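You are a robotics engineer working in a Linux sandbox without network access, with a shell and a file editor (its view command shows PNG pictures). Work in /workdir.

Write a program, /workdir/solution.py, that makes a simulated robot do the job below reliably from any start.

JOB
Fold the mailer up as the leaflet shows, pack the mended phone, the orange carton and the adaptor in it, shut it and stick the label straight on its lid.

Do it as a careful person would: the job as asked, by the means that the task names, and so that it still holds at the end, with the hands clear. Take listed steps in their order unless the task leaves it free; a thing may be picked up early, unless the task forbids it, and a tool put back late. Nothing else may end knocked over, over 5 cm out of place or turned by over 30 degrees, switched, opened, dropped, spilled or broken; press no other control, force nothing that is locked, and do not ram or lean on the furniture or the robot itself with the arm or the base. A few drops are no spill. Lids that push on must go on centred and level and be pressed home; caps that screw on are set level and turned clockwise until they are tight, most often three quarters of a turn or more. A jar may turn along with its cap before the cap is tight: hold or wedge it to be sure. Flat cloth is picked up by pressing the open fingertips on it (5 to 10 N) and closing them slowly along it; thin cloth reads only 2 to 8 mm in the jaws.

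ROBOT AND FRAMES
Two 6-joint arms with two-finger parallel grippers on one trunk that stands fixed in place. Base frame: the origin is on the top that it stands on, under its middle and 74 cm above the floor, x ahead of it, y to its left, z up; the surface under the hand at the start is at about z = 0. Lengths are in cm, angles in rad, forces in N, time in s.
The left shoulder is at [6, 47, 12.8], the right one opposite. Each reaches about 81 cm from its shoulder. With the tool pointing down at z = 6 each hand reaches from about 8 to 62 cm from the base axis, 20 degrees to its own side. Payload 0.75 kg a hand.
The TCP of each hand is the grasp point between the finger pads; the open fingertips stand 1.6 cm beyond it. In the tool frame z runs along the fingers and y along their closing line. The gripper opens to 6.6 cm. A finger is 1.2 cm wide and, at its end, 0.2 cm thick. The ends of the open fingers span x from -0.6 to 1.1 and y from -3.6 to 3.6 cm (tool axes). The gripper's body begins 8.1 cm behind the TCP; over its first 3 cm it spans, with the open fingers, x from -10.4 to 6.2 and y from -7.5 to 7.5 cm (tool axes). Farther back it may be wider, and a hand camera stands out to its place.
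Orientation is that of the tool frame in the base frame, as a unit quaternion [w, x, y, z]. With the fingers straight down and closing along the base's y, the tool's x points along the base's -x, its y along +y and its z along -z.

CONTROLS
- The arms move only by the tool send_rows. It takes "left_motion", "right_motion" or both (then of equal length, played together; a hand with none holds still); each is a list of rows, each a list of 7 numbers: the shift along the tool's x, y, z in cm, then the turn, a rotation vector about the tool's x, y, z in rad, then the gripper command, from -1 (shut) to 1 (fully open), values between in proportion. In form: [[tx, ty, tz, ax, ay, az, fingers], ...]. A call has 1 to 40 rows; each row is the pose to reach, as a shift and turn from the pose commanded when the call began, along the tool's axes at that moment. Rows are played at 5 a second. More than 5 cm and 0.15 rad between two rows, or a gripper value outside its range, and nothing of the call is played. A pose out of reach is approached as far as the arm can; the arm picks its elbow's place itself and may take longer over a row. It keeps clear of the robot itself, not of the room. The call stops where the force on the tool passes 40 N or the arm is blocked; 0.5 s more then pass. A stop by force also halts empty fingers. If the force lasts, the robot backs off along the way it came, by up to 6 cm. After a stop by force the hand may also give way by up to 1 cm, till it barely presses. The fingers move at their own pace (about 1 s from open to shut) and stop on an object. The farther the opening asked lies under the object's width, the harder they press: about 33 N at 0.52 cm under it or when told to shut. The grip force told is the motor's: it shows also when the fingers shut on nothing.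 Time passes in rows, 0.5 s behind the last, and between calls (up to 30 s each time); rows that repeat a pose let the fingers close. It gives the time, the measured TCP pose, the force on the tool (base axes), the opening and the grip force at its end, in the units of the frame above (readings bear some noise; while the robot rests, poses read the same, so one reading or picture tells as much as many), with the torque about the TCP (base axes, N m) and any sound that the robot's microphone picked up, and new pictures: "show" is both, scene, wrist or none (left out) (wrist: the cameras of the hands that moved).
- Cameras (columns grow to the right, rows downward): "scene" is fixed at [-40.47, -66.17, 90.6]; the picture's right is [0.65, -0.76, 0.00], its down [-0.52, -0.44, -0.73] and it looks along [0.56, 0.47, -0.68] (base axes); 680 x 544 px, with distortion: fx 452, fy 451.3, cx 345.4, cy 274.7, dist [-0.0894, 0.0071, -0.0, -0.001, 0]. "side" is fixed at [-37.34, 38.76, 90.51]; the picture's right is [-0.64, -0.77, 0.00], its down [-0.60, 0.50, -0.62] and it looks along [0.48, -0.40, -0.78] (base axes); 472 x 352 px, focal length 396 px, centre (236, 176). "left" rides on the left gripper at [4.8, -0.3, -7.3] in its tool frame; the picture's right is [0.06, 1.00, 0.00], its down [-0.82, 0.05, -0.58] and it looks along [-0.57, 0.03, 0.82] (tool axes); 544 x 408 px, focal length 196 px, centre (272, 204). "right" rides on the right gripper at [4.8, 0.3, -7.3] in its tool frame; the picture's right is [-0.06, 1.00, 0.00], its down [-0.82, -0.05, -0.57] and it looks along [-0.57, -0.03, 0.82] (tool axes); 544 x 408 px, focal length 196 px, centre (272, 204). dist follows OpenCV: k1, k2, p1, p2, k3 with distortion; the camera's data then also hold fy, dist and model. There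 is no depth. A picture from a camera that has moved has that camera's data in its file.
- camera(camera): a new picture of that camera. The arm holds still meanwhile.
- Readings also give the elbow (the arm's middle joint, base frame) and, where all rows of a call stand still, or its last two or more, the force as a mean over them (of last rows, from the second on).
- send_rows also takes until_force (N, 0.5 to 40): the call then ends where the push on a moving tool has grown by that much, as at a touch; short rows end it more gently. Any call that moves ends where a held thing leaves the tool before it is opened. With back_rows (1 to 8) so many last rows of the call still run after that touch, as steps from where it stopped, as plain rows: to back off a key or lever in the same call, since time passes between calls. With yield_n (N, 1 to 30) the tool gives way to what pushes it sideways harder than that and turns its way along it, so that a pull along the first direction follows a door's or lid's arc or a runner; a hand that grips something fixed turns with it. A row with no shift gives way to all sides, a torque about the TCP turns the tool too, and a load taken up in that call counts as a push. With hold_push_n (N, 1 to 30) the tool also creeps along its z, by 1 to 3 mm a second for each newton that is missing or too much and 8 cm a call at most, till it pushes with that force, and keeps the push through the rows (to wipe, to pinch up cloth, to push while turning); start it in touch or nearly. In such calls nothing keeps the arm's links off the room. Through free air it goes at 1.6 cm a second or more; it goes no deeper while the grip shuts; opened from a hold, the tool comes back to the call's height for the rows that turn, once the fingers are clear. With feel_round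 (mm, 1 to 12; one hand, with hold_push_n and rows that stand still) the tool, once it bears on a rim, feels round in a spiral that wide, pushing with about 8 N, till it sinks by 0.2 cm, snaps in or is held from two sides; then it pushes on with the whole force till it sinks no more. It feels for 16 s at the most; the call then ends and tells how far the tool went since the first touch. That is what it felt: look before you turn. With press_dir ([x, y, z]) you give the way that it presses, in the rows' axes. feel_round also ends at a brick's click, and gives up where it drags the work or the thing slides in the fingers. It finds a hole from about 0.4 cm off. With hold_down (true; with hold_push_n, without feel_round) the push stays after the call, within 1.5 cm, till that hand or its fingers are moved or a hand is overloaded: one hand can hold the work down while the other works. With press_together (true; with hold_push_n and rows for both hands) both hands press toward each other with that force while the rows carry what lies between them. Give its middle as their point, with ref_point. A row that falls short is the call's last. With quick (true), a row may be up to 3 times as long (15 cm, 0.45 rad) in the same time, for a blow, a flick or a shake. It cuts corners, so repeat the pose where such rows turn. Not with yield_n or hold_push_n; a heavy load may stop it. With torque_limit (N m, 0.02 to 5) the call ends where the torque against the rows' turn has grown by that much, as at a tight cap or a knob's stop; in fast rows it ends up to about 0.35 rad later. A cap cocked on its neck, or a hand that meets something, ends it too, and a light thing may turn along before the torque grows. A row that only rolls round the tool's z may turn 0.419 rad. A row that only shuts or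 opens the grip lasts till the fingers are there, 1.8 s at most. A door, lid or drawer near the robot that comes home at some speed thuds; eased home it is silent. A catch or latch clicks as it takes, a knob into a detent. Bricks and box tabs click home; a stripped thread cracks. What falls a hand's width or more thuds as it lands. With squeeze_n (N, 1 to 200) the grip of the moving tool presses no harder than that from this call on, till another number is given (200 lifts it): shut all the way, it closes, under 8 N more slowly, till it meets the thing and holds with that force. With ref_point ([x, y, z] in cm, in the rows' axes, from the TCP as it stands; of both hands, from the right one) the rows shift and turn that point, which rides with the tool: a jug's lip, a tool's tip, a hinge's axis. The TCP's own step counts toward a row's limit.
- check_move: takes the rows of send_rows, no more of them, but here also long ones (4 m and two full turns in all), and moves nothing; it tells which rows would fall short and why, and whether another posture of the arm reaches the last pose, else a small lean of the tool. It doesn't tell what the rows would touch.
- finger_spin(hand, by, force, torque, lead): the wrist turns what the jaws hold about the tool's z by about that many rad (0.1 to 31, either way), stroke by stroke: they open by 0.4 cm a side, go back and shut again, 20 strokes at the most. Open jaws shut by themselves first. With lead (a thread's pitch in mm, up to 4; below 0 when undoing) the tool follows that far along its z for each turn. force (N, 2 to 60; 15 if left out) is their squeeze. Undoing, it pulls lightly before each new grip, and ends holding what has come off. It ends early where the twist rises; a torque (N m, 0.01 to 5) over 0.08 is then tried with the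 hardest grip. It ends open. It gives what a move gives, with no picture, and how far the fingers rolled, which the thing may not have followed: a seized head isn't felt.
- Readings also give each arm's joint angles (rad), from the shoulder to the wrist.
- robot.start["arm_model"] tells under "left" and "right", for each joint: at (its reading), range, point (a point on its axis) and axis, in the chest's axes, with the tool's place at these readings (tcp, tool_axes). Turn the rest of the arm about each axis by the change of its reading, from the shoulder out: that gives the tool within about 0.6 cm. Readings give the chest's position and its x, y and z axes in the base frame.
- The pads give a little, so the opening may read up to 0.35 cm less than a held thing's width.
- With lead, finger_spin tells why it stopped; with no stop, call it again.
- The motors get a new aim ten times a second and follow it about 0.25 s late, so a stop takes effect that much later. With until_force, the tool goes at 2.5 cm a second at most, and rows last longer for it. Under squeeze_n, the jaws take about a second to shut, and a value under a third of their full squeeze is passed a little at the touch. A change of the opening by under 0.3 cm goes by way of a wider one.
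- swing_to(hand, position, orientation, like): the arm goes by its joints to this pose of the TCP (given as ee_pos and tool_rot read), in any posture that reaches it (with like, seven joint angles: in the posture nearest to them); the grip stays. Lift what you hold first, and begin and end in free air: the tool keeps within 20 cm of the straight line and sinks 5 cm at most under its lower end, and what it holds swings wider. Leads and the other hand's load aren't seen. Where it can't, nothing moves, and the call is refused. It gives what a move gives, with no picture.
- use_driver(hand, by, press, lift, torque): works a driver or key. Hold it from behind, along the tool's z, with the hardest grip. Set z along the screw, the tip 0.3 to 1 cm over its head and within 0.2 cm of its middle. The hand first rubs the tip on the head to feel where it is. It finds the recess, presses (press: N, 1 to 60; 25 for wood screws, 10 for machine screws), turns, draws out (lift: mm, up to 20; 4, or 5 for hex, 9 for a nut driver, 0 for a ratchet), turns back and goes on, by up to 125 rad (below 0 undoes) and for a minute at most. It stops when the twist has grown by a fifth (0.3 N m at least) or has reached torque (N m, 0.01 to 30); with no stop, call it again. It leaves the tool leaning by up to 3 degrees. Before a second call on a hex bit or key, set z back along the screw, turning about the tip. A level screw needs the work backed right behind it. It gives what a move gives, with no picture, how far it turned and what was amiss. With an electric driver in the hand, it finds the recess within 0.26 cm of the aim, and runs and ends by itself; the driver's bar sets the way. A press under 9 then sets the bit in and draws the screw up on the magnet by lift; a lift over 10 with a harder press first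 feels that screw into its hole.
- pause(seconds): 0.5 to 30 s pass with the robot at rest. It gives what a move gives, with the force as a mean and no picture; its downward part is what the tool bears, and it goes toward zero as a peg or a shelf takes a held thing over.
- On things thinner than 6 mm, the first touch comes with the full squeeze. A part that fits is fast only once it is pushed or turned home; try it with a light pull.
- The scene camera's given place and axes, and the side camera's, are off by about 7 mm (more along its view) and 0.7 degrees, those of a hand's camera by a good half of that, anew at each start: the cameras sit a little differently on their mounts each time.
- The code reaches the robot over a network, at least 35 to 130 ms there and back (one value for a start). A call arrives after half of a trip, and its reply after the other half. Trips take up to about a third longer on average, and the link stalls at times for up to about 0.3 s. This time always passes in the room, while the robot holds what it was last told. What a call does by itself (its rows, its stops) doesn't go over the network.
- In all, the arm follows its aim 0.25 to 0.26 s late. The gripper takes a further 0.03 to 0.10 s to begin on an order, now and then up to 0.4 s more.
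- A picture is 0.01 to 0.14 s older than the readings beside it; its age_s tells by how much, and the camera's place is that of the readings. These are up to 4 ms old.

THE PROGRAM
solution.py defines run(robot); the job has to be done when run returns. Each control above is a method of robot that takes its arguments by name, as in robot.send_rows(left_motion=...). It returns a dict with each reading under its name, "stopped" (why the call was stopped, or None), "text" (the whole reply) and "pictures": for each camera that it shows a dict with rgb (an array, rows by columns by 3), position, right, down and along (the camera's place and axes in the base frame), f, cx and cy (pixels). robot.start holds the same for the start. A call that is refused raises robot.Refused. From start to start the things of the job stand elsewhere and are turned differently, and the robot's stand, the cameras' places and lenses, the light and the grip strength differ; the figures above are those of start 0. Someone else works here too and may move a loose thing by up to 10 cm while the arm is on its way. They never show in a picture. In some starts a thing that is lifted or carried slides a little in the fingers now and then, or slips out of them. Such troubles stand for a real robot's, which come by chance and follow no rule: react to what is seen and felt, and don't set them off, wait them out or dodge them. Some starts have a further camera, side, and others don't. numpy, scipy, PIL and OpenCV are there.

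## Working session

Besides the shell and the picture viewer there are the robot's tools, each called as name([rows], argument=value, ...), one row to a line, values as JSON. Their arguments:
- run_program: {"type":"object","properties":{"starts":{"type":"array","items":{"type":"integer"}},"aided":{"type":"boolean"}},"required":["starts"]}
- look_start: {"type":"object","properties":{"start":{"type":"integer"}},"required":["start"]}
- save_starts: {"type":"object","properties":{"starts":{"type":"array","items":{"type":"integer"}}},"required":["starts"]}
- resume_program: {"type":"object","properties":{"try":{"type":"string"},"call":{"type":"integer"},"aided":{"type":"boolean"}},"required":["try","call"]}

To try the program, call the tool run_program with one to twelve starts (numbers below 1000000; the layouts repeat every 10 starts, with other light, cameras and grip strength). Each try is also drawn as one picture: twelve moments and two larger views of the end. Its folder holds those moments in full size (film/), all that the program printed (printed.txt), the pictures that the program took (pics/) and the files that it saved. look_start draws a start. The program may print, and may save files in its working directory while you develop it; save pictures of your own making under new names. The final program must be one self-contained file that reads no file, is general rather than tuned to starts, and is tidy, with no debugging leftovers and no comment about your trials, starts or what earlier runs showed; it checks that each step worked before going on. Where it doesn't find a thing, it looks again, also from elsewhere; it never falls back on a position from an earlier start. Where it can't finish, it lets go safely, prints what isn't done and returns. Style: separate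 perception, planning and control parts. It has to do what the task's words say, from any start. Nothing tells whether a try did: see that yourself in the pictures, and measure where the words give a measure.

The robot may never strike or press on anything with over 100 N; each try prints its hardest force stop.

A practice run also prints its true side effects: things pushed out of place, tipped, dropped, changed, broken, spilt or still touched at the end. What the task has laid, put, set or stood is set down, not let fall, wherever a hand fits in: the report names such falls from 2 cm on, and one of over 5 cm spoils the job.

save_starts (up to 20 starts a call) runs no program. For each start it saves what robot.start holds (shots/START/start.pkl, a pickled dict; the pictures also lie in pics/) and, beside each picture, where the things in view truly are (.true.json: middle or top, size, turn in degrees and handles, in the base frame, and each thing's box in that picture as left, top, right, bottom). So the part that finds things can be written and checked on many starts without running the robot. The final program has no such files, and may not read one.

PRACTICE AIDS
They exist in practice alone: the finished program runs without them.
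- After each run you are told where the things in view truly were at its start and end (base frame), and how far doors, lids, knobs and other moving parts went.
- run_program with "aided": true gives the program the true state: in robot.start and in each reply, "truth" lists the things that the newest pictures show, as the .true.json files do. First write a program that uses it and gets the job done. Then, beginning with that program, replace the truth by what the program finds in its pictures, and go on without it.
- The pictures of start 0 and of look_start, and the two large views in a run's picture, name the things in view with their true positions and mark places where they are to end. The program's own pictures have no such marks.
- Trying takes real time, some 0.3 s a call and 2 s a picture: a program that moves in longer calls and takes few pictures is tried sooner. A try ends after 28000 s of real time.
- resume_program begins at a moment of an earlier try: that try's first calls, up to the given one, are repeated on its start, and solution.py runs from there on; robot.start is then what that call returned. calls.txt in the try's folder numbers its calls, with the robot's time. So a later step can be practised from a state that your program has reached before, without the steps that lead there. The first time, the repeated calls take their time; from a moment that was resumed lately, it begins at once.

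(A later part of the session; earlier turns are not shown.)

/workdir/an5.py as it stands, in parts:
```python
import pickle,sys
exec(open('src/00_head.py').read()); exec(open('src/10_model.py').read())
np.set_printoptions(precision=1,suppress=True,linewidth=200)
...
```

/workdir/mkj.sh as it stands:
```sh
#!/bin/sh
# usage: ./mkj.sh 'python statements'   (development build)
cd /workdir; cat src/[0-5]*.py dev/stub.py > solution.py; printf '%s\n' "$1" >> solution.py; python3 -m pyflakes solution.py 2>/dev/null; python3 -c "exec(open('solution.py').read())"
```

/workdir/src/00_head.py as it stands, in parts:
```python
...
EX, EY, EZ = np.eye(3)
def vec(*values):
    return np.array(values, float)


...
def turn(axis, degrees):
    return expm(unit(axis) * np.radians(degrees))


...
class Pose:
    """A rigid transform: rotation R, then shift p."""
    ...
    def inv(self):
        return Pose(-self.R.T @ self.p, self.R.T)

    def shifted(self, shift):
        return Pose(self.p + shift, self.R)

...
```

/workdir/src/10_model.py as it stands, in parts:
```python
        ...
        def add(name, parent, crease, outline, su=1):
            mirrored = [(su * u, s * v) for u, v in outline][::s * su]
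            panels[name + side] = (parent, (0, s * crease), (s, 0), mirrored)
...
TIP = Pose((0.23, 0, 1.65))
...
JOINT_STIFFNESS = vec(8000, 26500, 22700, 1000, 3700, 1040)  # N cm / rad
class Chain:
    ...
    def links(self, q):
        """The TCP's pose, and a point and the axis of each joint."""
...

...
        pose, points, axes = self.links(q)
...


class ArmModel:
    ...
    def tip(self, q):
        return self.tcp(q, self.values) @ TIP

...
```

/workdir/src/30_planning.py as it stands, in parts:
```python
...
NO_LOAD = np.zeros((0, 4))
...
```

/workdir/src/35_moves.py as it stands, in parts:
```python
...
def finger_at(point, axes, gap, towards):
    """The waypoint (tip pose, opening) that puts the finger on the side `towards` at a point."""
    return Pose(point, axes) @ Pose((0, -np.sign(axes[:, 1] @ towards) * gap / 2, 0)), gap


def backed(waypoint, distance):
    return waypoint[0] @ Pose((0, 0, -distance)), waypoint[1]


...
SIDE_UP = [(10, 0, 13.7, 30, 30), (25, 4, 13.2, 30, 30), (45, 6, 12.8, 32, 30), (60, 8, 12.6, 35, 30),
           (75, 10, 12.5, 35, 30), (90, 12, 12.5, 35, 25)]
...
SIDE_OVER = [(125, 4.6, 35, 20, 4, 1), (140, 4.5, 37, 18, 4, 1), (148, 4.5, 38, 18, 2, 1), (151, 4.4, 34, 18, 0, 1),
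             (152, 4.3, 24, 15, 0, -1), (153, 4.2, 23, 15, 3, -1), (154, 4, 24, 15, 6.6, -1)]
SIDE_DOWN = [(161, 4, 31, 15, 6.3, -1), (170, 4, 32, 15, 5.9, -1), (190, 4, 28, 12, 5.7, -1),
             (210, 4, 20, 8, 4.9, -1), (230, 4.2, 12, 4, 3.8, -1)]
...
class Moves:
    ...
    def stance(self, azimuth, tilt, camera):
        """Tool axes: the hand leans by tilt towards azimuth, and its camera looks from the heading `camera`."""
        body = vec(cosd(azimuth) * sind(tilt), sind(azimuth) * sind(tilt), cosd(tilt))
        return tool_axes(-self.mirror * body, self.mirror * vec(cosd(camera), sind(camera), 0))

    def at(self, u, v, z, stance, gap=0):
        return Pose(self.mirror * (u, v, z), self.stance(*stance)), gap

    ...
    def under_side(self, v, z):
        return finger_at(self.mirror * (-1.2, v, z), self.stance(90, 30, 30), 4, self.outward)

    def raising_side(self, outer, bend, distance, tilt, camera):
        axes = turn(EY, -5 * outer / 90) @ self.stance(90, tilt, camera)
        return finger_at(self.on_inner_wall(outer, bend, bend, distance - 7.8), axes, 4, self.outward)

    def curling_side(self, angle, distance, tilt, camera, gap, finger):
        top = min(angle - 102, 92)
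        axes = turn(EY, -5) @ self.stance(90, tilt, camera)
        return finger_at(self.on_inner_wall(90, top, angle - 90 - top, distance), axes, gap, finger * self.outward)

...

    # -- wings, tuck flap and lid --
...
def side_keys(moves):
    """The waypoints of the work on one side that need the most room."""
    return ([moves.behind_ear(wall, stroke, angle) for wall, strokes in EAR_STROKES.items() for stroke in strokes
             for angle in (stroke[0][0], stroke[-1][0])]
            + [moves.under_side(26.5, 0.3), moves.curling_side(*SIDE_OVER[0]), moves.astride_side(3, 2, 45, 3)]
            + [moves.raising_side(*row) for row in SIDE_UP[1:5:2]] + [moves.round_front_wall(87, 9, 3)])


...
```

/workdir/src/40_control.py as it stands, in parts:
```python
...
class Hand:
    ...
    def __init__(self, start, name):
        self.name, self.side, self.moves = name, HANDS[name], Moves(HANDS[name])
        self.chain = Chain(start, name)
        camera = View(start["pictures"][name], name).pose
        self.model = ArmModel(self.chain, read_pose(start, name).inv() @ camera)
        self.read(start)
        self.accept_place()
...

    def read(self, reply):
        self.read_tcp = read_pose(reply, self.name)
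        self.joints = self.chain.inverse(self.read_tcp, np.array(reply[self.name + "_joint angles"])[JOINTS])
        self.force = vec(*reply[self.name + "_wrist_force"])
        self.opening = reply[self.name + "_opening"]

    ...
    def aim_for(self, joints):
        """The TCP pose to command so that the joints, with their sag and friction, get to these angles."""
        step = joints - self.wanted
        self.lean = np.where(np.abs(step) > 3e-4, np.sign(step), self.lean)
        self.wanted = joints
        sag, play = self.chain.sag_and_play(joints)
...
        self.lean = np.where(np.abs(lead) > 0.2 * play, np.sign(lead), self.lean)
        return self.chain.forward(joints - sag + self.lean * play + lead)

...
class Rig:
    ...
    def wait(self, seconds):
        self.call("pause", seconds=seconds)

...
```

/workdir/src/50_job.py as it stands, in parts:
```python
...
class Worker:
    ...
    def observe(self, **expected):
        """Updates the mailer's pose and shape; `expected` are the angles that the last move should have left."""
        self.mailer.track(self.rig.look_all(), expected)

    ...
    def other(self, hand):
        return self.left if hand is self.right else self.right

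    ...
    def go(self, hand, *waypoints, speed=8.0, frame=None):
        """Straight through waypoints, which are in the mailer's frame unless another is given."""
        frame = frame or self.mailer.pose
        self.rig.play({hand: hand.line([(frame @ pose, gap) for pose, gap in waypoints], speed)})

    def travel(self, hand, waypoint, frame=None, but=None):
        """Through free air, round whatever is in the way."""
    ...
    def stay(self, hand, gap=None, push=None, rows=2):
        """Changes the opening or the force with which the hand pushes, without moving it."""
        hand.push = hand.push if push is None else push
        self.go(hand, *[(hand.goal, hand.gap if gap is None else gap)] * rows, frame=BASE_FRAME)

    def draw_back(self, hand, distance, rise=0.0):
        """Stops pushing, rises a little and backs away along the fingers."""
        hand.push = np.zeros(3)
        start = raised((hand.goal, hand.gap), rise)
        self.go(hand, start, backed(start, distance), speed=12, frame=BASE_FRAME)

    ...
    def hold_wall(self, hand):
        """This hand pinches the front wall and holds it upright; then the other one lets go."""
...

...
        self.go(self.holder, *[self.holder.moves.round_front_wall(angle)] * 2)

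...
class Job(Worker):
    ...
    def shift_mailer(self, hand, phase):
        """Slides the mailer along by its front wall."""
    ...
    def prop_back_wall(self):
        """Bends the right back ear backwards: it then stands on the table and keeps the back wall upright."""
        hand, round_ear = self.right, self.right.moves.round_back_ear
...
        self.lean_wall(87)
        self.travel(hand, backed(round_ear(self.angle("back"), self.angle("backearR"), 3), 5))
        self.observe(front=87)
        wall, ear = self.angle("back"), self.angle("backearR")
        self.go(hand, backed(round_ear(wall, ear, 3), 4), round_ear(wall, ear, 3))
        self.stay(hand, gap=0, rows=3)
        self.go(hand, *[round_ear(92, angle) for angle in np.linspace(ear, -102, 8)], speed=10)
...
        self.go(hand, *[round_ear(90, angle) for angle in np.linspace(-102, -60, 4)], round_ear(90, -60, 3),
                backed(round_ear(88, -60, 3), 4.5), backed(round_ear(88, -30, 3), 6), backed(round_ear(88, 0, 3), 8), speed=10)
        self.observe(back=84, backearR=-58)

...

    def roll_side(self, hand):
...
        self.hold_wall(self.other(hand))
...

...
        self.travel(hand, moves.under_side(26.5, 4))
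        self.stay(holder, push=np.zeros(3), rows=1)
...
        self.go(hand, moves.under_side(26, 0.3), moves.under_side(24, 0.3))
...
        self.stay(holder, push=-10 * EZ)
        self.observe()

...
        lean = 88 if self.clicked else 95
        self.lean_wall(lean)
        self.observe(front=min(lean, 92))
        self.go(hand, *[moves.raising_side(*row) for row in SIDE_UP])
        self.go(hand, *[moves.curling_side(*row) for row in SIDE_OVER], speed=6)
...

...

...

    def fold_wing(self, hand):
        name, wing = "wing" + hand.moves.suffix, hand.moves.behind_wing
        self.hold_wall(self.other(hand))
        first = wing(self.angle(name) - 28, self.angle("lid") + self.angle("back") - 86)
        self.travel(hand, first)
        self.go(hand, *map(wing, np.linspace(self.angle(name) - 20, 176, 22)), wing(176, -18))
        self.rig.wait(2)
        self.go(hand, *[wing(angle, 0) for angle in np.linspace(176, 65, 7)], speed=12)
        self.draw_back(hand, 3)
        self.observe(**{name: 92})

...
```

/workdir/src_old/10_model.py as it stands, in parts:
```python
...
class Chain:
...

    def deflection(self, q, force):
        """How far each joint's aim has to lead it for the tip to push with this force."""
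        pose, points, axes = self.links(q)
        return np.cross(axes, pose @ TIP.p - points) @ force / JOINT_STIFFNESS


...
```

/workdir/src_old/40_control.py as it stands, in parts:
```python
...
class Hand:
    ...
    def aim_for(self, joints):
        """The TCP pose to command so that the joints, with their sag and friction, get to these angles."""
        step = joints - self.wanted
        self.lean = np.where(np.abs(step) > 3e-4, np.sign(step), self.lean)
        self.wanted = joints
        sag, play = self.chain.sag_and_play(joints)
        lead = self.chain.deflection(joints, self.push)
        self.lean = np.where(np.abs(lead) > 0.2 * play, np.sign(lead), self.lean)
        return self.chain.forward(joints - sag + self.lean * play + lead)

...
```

resume_program(try="076_start2", call=196, aided=true)

```text
start 2: the program ran to its end; ended at 319 s after 57 calls; force stops 0; side effects: send box front is still touched; picture: runs/084_start2/film.png
truly, at the start (base frame, cm): mailer middle [19.9, -4.8, 0.2], turned -102.0 degrees; mended phone middle [6.2, 21.9, 0.8], turned -108.0 degrees; mailer inside top [20.3, -4.9, 0.3], turned -102.0 degrees; orange carton middle [6.2, 33.3, 0.8], turned -110.0 degrees; adaptor middle [27.7, 23.9, 1.1], turned -108.0 degrees; label middle [24.0, -46.6, 7.5], turned -78.0 degrees; mailer lid middle [38.7, -8.9, 0.2], turned to -0.0 degrees (shut 90.0, open 0.0); mailer back wall middle [29.4, -6.9, 0.2], turned to -0.0 degrees (shut 90.0, open 0.0); mailer right lid wing middle [36.2, -20.5, 0.2], turned to 0.0 degrees (shut 90.0, open 0.0); mailer right back ear middle [26.6, -19.3, 0.2], turned to 0.0 degrees (shut 90.0, open 0.0); mailer tuck flap middle [47.7, -10.9, 0.2], turned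 to -0.0 degrees (shut 90.0, open 0.0); mailer left lid wing middle [41.3, 2.6, 0.2], turned to 0.0 degrees (shut 90.0, open 0.0); mailer left inner wall middle [24.6, 16.3, 0.2], turned to 0.0 degrees (shut 90.0, open 0.0); mailer right outer wall middle [17.0, -18.4, 0.2], turned to 0.0 degrees (shut 90.0, open 0.0); mailer left back ear middle [32.0, 5.6, 0.2], turned to 0.0 degrees (shut 90.0, open 0.0); mailer left wall top middle [23.7, 12.5, 0.2], turned to 0.0 degrees (shut 90.0, open 0.0)
truly, at the end (base frame, cm): mailer middle [27.8, -4.0, 0.2], turned -86.0 degrees; mended phone middle [6.2, 21.9, 0.8], turned -108.0 degrees; mailer inside top [28.2, -4.0, 0.4], turned -86.0 degrees; orange carton middle [6.2, 33.3, 0.8], turned -110.0 degrees; adaptor middle [30.1, 34.1, 1.1], turned -120.0 degrees; label middle [24.0, -46.6, 7.5], turned -78.0 degrees; mailer left wall top middle [27.2, 6.0, 7.3], turned to 86.7 degrees (shut 90.0, open 0.0); mailer right front ear middle [22.3, -17.1, 3.7], turned to -0.5 degrees (shut 90.0, open 0.0); mailer front wall middle [21.5, -4.4, 3.7], turned to 87.1 degrees (shut 90.0, open 0.0); mailer left front ear middle [23.6, 5.8, 3.7], turned to 89.5 degrees (shut 90.0, open 0.0); mailer left inner wall middle [27.2, 5.6, 3.8], turned to 92.7 degrees (shut 90.0, open 0.0); mailer left outer wall middle [27.2, 6.4, 3.7], turned to 89.6 degrees (shut 90.0, open 0.0); mailer right outer wall middle [28.7, -17.9, 0.3], turned to -0.2 degrees (shut 90.0, open 0.0); mailer left lid wing middle [34.3, 8.3, 13.2], turned to 7.7 degrees (shut 90.0, open 0.0); mailer right wall top middle [29.0, -21.8, 0.3], turned to -0.0 degrees (shut 90.0, open 0.0); mailer back wall middle [34.3, -3.6, 3.8], turned to 84.0 degrees (shut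 90.0, open 0.0)
truly, parts that move: mailer lid turns from 90 (shut) to 0 (open) degrees: -0 at the start, -0.4 to -0 on the way, -0.2 at the end; mailer back wall turns from 90 (shut) to 0 (open) degrees: -0 at the start, -0 to 84 on the way, 84 at the end; mailer right lid wing turns from 90 (shut) to 0 (open) degrees: 0 at the start, 0 to 0.1 on the way, 0.1 at the end; mailer right back ear turns from 90 (shut) to 0 (open) degrees: 0 at the start, -48 to 0 on the way, -47.4 at the end; mailer tuck flap turns from 90 (shut) to 0 (open) degrees: -0 at the start, -0 to -0 on the way, -0 at the end; mailer left lid wing turns from 90 (shut) to 0 (open) degrees: 0 at the start, 0 to 7.8 on the way, 7.7 at the end; mailer left inner wall turns from 90 (shut) to 0 (open) degrees: 0 at the start, 0 to 106.6 on the way, 92.7 at the end; mailer right outer wall turns from 90 (shut) to 0 (open) degrees: 0 at the start, -0.2 to 0.2 on the way, -0.2 at the end
  c203 left tip [-6.8 -6.1  5.6] err [ 0.2 -0.1  0.1] F [ -5. -10.  -1.] w 0.27 outerL=0 topL=0 innerL=-0 front=87 back=79 backea=-37 [27.6 -1.1] 4.0 0 clk 0
  c207 up tip [-6.4 -6.1  8.7] err [ 0.  -0.1 -0. ] F [ 0.  1. -8.] w 0.27 outerL=0 topL=0 innerL=-0 front=76 back=77 backea=-37 [27.4 -1.1] 4.0 11 clk 0
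  c211 right tip [-6.3 -6.   8.8] err [-0.  0.  0.] F [ 7. 10.  0.] w 0.25 outerL=0 topL=0 innerL=-0 front=77 back=76 backea=-47 [26.4 -3.5] 5.0 10 clk 0
  c217 down tip [-6.9 -6.2  5.5] err [ 0.  -0.3 -0. ] F [-1.  1. 14.] w 0.27 outerL=5 topL=4 innerL=4 front=86 back=78 backea=-48 [26.7 -3.8] 4.0 1 clk 0
  c221 [26.7 -3.8] 4 t1 back=78 backearR=-48 wingL=8 innerL=4 backearL=96 topL=4 outerL=5 front=86 frontearL=90 
  c226 [26.8 -3.8] 4 t0 back=83 front=92 
  c233 [26.8 -3.8] 5 t0 innerL=11 topL=48 outerL=90 
  c237 astride tip [-1.   8.8  2.8] err [0.2 0.1 0.3] F [-5. 15.  5.] w 3.55 outerL=90 topL=79 innerL=70 front=90 back=83 backea=-47 [26.8 -3.8] 5.0 0 clk 0
mark 53 call 237
   >> call 238 stopped in row 4 (left hand): the held thing left the tool; the commanded pose is now the 
  c240 lean tip [1.2 9.3 3.5] err [-0.4 -0.5  0.5] F [-1. -1.  2.] w 3.29 outerL=89 topL=77 innerL=77 front=85 back=83 backea=-47 [28.1 -4.4] 1.0 0 clk 0
  c242 shut tip [ 1.2 10.1  3.5] err [-0.4 -0.7  0.5] F [  1. -14.  -3.] w 1.2 outerL=90 topL=70 innerL=105 front=85 back=83 backea=-47 [28.1 -4.4] 1.0 0 clk 0
  c244 low tip [ 1.3 10.1  3.2] err [-0.3 -0.7  1.2] F [-5.  8. 14.] w 1.25 outerL=90 topL=69 innerL=107 front=85 back=83 backea=-47 [28.1 -4.4] 1.0 0 clk 0
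   >> call 245 stopped in row 3 (left hand): the held thing left the tool; the commanded pose is now the 
  c247 12 tip [ 0.9 10.2  1.3] err [-1.3 -0.2 -0.7] F [  4. -16.  14.] w 1.06 outerL=90 topL=80 innerL=101 front=86 back=84 backea=-47 [27.9 -4.1] 3.0 0 clk 0
   >> call 248 heard: click, click
  c249 22 tip [ 0.5 10.3  0.7] err [-1.9  0.1 -1.3] F [  7. -11.  27.] w 1.22 outerL=90 topL=84 innerL=96 front=86 back=84 backea=-47 [28.  -3.9] 5.0 1 clk 2
  c251 open tip [ 2.3 10.   2.2] err [-0.2 -0.3  0.2] F [ 0. -4.  2.] w 3.0 outerL=90 topL=87 innerL=93 front=87 back=84 backea=-47 [27.8 -4. ] 4.0 0 clk 2
  c253 gone tip [-3.6  9.8 10.3] err [-0.1 -0.4  0.6] F [ 1. -2. -6.] w 3.0 outerL=90 topL=87 innerL=93 front=87 back=84 backea=-47 [27.8 -4. ] 4.0 0 clk 2
```

```bash
cd /workdir; cat runs/084_start2/printed.txt | head -14
```

```text
  c203 left tip [-6.8 -6.1  5.6] err [ 0.2 -0.1  0.1] F [ -5. -10.  -1.] w 0.27 outerL=0 topL=0 innerL=-0 front=87 back=79 backea=-37 [27.6 -1.1] 4.0 0 clk 0
  c207 up tip [-6.4 -6.1  8.7] err [ 0.  -0.1 -0. ] F [ 0.  1. -8.] w 0.27 outerL=0 topL=0 innerL=-0 front=76 back=77 backea=-37 [27.4 -1.1] 4.0 11 clk 0
  c211 right tip [-6.3 -6.   8.8] err [-0.  0.  0.] F [ 7. 10.  0.] w 0.25 outerL=0 topL=0 innerL=-0 front=77 back=76 backea=-47 [26.4 -3.5] 5.0 10 clk 0
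  c217 down tip [-6.9 -6.2  5.5] err [ 0.  -0.3 -0. ] F [-1.  1. 14.] w 0.27 outerL=5 topL=4 innerL=4 front=86 back=78 backea=-48 [26.7 -3.8] 4.0 1 clk 0
  c221 [26.7 -3.8] 4 t1 back=78 backearR=-48 wingL=8 innerL=4 backearL=96 topL=4 outerL=5 front=86 frontearL=90 
  c226 [26.8 -3.8] 4 t0 back=83 front=92 
  c233 [26.8 -3.8] 5 t0 innerL=11 topL=48 outerL=90 
  c237 astride tip [-1.   8.8  2.8] err [0.2 0.1 0.3] F [-5. 15.  5.] w 3.55 outerL=90 topL=79 innerL=70 front=90 back=83 backea=-47 [26.8 -3.8] 5.0 0 clk 0
mark 53 call 237
   >> call 238 stopped in row 4 (left hand): the held thing left the tool; the commanded pose is now the 
  c240 lean tip [1.2 9.3 3.5] err [-0.4 -0.5  0.5] F [-1. -1.  2.] w 3.29 outerL=89 topL=77 innerL=77 front=85 back=83 backea=-47 [28.1 -4.4] 1.0 0 clk 0
  c242 shut tip [ 1.2 10.1  3.5] err [-0.4 -0.7  0.5] F [  1. -14.  -3.] w 1.2 outerL=90 topL=70 innerL=105 front=85 back=83 backea=-47 [28.1 -4.4] 1.0 0 clk 0
  c244 low tip [ 1.3 10.1  3.2] err [-0.3 -0.7  1.2] F [-5.  8. 14.] w 1.25 outerL=90 topL=69 innerL=107 front=85 back=83 backea=-47 [28.1 -4.4] 1.0 0 clk 0
   >> call 245 stopped in row 3 (left hand): the held thing left the tool; the commanded pose is now the 
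```

```bash
cd /workdir
python3 - <<'E'
p='src/10_model.py'; s=open(p).read()
s=s.replace('''    def deflection(self, q, force):
        """How far each joint's aim has to lead it for the tip to push with this force."""
        pose, points, axes = self.links(q)
        return np.cross(axes, pose @ TIP.p - points) @ force / JOINT_STIFFNESS
''','''    def deflection(self, q, force, depth):
        """How far each joint's aim has to lead it for the hand to push with this force, so far behind its tip."""
        pose, points, axes = self.links(q)
        return np.cross(axes, pose @ (TIP.p - depth * EZ) - points) @ force / JOINT_STIFFNESS
''')
open(p,'w').write(s)
p='src/40_control.py'; s=open(p).read()
s=s.replace("lead = self.chain.deflection(joints, self.push)","lead = self.chain.deflection(joints, self.push, self.push_depth)")
s=s.replace("        self.gap, self.load = self.opening, NO_LOAD\n","        self.gap, self.load, self.push_depth = self.opening, NO_LOAD, 0.0\n")
open(p,'w').write(s)
p='src/35_moves.py'; s=open(p).read()
s=s.replace('''    def astride_side(self, z, gap):
        return finger_at(self.mirror * (-1.2, 10.5, z), turn(EY, -5) @ self.stance(90, 0, 0), gap, self.outward)

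    def on_ridge(self, u=-2.0):
        return self.at(u, 9.65, 7.6, (90, 0, 60))
''','''    def astride_side(self, u, z, lean, gap):
        """A finger on either side of the double wall. Leaning far forward brings the gripper's body down on its ridge."""
        return finger_at(self.mirror * (u, 10.5, z), turn(EY, -lean) @ self.stance(90, 0, 0), gap, self.outward)
''')
s=s.replace("moves.curling_side(*SIDE_OVER[0]), moves.on_ridge()]","moves.curling_side(*SIDE_OVER[0]), moves.astride_side(3, 2, 45, 3)]")
open(p,'w').write(s)
p='src/50_job.py'; s=open(p).read()
a=s.index("    def roll_side(self, hand):"); b=s.index("    def fold_wing(self, hand):")
s=s[:a]+'''    def roll_side(self, hand):
        """Raises a side, curls its inner wall down over the ears, and presses its tabs in."""
        self.hold_wall(self.other(hand))
        self.get_under_side(hand)
        self.raise_side(hand)
        self.curl_side(hand)
        self.press_tabs(hand)

    def get_under_side(self, hand):
        """The other hand lifts the front. A slide to the right meanwhile swings the propping ear out further."""
        moves, holder = hand.moves, self.other(hand)
        slide = vec(-0.5, -1.5, 0) * (not self.clicked)
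        self.travel(hand, moves.under_side(26.5, 4))
        self.stay(holder, push=np.zeros(3), rows=1)
        grip = (self.mailer.pose.inv() @ holder.tip).shifted(slide)
        self.go(holder, (grip.shifted((0.4, 0, 3.2)), 0))
        self.mailer.pose = self.mailer.pose @ Pose(slide)
        self.go(hand, moves.under_side(26, 0.3), moves.under_side(24, 0.3))
        self.go(holder, (grip.shifted(-slide), 0))
        self.stay(holder, push=-10 * EZ)
        self.observe()

    def raise_side(self, hand):
        moves, s = hand.moves, hand.moves.suffix
        lean = 88 if self.clicked else 95
        self.lean_wall(lean)
        self.observe(front=min(lean, 92))
        self.go(hand, *[moves.raising_side(*row) for row in SIDE_UP])
        self.go(hand, *[moves.curling_side(*row) for row in SIDE_OVER], speed=6)
        self.lean_wall(88, 16)
        self.observe(**{"front": 88, "outer" + s: 90, "top" + s: 47, "inner" + s: 11})

    def curl_side(self, hand):
        moves, s = hand.moves, hand.moves.suffix
        self.go(hand, *[moves.curling_side(*row) for row in SIDE_DOWN], moves.astride_side(-0.5, 2.5, 12, 3.6),
                moves.astride_side(3, 3.2, 45, 3.6), speed=5)
        self.observe(**{"top" + s: 78, "inner" + s: 73})

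    def press_tabs(self, hand):
        """The fingers hold the inner wall's tabs over their slots while the gripper's body presses them in."""
        moves, s, clicks = hand.moves, hand.moves.suffix, self.rig.clicks
        self.go(hand, *[moves.astride_side(3, 3.2, 45, gap) for gap in (2.2, 1.1, 1.1)], moves.astride_side(3, 2.2, 45, 1.1), speed=3)
        hand.push_depth = 10
        for force in (12, 24):
            self.stay(hand, push=-force * EZ, rows=3)
        hand.push_depth = 0
        if self.rig.clicks > clicks:
            self.clicked.add(hand)
        self.stay(hand, 3, np.zeros(3))
        self.draw_back(hand, 9, 1)
        self.observe(**{"top" + s: 85, "inner" + s: 95})

'''+s[b:]
s=s.replace('''    def lean_wall(self, angle):
        self.holder.push = self.mailer.pose.R @ vec(3 * (angle > 90), 0, -10)''','''    def lean_wall(self, angle, force=10):
        self.holder.push = self.mailer.pose.R @ vec(3 * (angle > 90), 0, -force)''')
s=s.replace('''        self.hold_wall(self.left)
        self.travel(hand, backed(round_ear(''','''        self.shift_mailer(self.left, "walls")
        self.lean_wall(87)
        self.travel(hand, backed(round_ear(''')
s=s.replace("        self.go(hand, *[round_ear(92, angle) for angle in np.linspace(ear, -102, 8)], speed=10)\n","        self.go(hand, *[round_ear(92, angle) for angle in np.linspace(ear, -102, 8)], speed=10)\n        self.rig.wait(8)\n")
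open(p,'w').write(s)
E
./mkj.sh "RESUME='076_start5/state_06.pkl'"
```

```text
(no output)
```

resume_program(try="076_start5", call=144, aided=true)

```text
start 5: the program ran to its end; ended at 380 s after 156 calls; force stops 0; side effects: send box front is still touched; picture: runs/085_start5/film.png
truly, at the start (base frame, cm): mailer middle [16.9, -6.4, 0.2], turned -104.0 degrees; mended phone middle [6.3, 23.5, 0.8], turned -69.0 degrees; mailer inside top [17.2, -6.5, 0.3], turned -104.0 degrees; orange carton middle [23.7, 32.3, 0.8], turned -108.0 degrees; adaptor middle [29.1, 22.3, 1.1], turned -113.0 degrees; label middle [26.9, -36.3, 7.5], turned -99.0 degrees; mailer lid middle [35.5, -11.1, 0.2], turned to -0.0 degrees (shut 90.0, open 0.0); mailer back wall middle [26.3, -8.8, 0.2], turned to -0.0 degrees (shut 90.0, open 0.0); mailer left lid wing middle [38.4, 0.5, 0.2], turned to 0.0 degrees (shut 90.0, open 0.0); mailer tuck flap middle [44.4, -13.3, 0.2], turned to -0.0 degrees (shut 90.0, open 0.0); mailer left back ear middle [29.2, 3.6, 0.2], turned to 0.0 degrees (shut 90.0, open 0.0); mailer right lid wing middle [32.7, -22.6, 0.2], turned to 0.0 degrees (shut 90.0, open 0.0); mailer right back ear middle [23.1, -21.1, 0.2], turned to 0.0 degrees (shut 90.0, open 0.0); mailer left outer wall middle [20.2, 7.0, 0.2], turned to 0.0 degrees (shut 90.0, open 0.0); mailer left inner wall middle [22.0, 14.5, 0.2], turned to 0.0 degrees (shut 90.0, open 0.0); mailer left wall top middle [21.1, 10.8, 0.2], turned to 0.0 degrees (shut 90.0, open 0.0)
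truly, at the end (base frame, cm): mailer middle [25.0, -3.3, 0.4], turned -85.0 degrees; mended phone middle [6.3, 23.5, 0.8], turned -69.0 degrees; mailer inside top [25.4, -3.2, 0.5], turned -85.0 degrees; orange carton middle [23.7, 32.3, 0.8], turned -108.0 degrees; adaptor middle [32.2, 38.0, 1.1], turned -110.0 degrees; label middle [26.9, -36.9, 7.5], turned -96.0 degrees; mailer right front ear middle [19.8, -16.5, 3.7], turned to -0.3 degrees (shut 90.0, open 0.0); mailer front wall middle [18.7, -3.8, 3.7], turned to 88.6 degrees (shut 90.0, open 0.0); mailer right outer wall middle [26.2, -17.1, 0.4], turned to 0.4 degrees (shut 90.0, open 0.0); mailer back wall middle [32.0, -2.7, 4.0], turned to 73.9 degrees (shut 90.0, open 0.0); mailer right back ear middle [34.8, -14.6, 3.4], turned to -40.6 degrees (shut 90.0, open 0.0); mailer left front ear middle [20.6, 6.2, 3.7], turned to 92.8 degrees (shut 90.0, open 0.0); mailer right inner wall middle [26.9, -24.8, 0.6], turned to 1.0 degrees (shut 90.0, open 0.0); mailer right lid wing middle [35.5, -14.2, 13.2], turned to 0.1 degrees (shut 90.0, open 0.0); mailer lid middle [34.5, -2.4, 13.2], turned to -0.5 degrees (shut 90.0, open 0.0); mailer left back ear middle [28.4, 7.2, 4.5], turned to 88.2 degrees (shut 90.0, open 0.0)
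truly, parts that move: mailer lid turns from 90 (shut) to 0 (open) degrees: -0 at the start, -12.1 to 0.2 on the way, -0.5 at the end; mailer back wall turns from 90 (shut) to 0 (open) degrees: -0 at the start, -0 to 138.2 on the way, 73.9 at the end; mailer left lid wing turns from 90 (shut) to 0 (open) degrees: 0 at the start, 0 to 7.1 on the way, 6.7 at the end; mailer tuck flap turns from 90 (shut) to 0 (open) degrees: -0 at the start, -0 to -0 on the way, -0 at the end; mailer left back ear turns from 90 (shut) to 0 (open) degrees: 0 at the start, -6.5 to 169 on the way, 88.2 at the end; mailer right lid wing turns from 90 (shut) to 0 (open) degrees: 0 at the start, 0 to 0.1 on the way, 0.1 at the end; mailer right back ear turns from 90 (shut) to 0 (open) degrees: 0 at the start, -100.6 to 0.7 on the way, -40.6 at the end; mailer left outer wall turns from 90 (shut) to 0 (open) degrees: 0 at the start, -2.5 to 90.6 on the way, 14.9 at the end
## 6 prop the back wall c144 0s
  c154 [26.6 -3.5] 2 t0 back=68 wingL=7 front=86 
  c159 [25.3 -3.2] 0 t1  
  c165 [25.2 -3.1] -1 t0  
  c174 [25.  -3.2] -2 t0 back=92 backearR=-59 
## 7 turn the left back ear in c174 232s
  c190 [25.  -3.3] -2 t0 back=83 backearL=57 
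  c199 [25.  -3.3] -2 t1 backearL=94 
## 8 turn the left front ear in c199 276s
  c209 [25.3 -3.7] -4 t1 frontearL=95 
## 9 roll the left side over c209 292s
  c220 [24.7 -4.9] -3 t0 innerL=5 topL=5 topR=5 
  c225 [24.7 -4.9] -3 t0 front=92 
  c232 [24.6 -4.9] -2 t0 outerL=91 innerL=11 topL=48 front=86 
   >> call 233 stopped in row 15 (left hand): the held thing left the tool; the commanded pose is now the
  c238 [25.7 -5. ] -5 t2 innerL=62 topL=85 
  c247 [24.6 -4.5] -1 t2 backearL=88 outerL=51 innerL=58 topL=47 frontearL=90 
roll the left side over: not yet as it should be.
  c255 [24.6 -4.5] -1 t2 back=77 backearR=-54 
  c266 [23.65 -3.81] 2 t5 back=73 backearR=-49 base=19 
  c271 [25.1 -3.4] 4 t2 backearR=-37 front=91 
  c278 [24.8 -3.1] 7 t1 outerL=14 innerL=66 topL=50 front=88 
  c283 [25.  -3.2] 5 t1 innerL=62 topL=48 frontearL=95 
  c292 [25.  -3.3] 5 t1 innerL=57 
roll the left side over: not yet as it should be.
   >> call 294 left hand out of reach, approached as far as the arm can: row 4 (row 4: the arm would meet
While standing back: a move ended early: out of reach.
  c300 [25.  -3.3] 5 t1 backearR=-41 
GIVEN UP 2 tries did not do it
mended phone [-16.3  28.3   0.8] -74 0 [0.0, 1.6]; orange carton [ 1.8 35.6  0.8] 67 0 [0.0, 1.6]; adaptor [10.8 40.5  1.1] 65 0 [0.0, 2.1]; label [ -1.  -33.6   7.5] 79 0 [7.4, 7.6];
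```

```bash
cd /workdir && wc -l src/*.py dev/stub.py
```

```text
  115 src/00_head.py
  228 src/10_model.py
  241 src/20_vision.py
    5 src/25_track.py
  151 src/30_planning.py
  330 src/35_moves.py
  180 src/40_control.py
  606 src/50_job.py
  129 dev/stub.py
 1985 total
```

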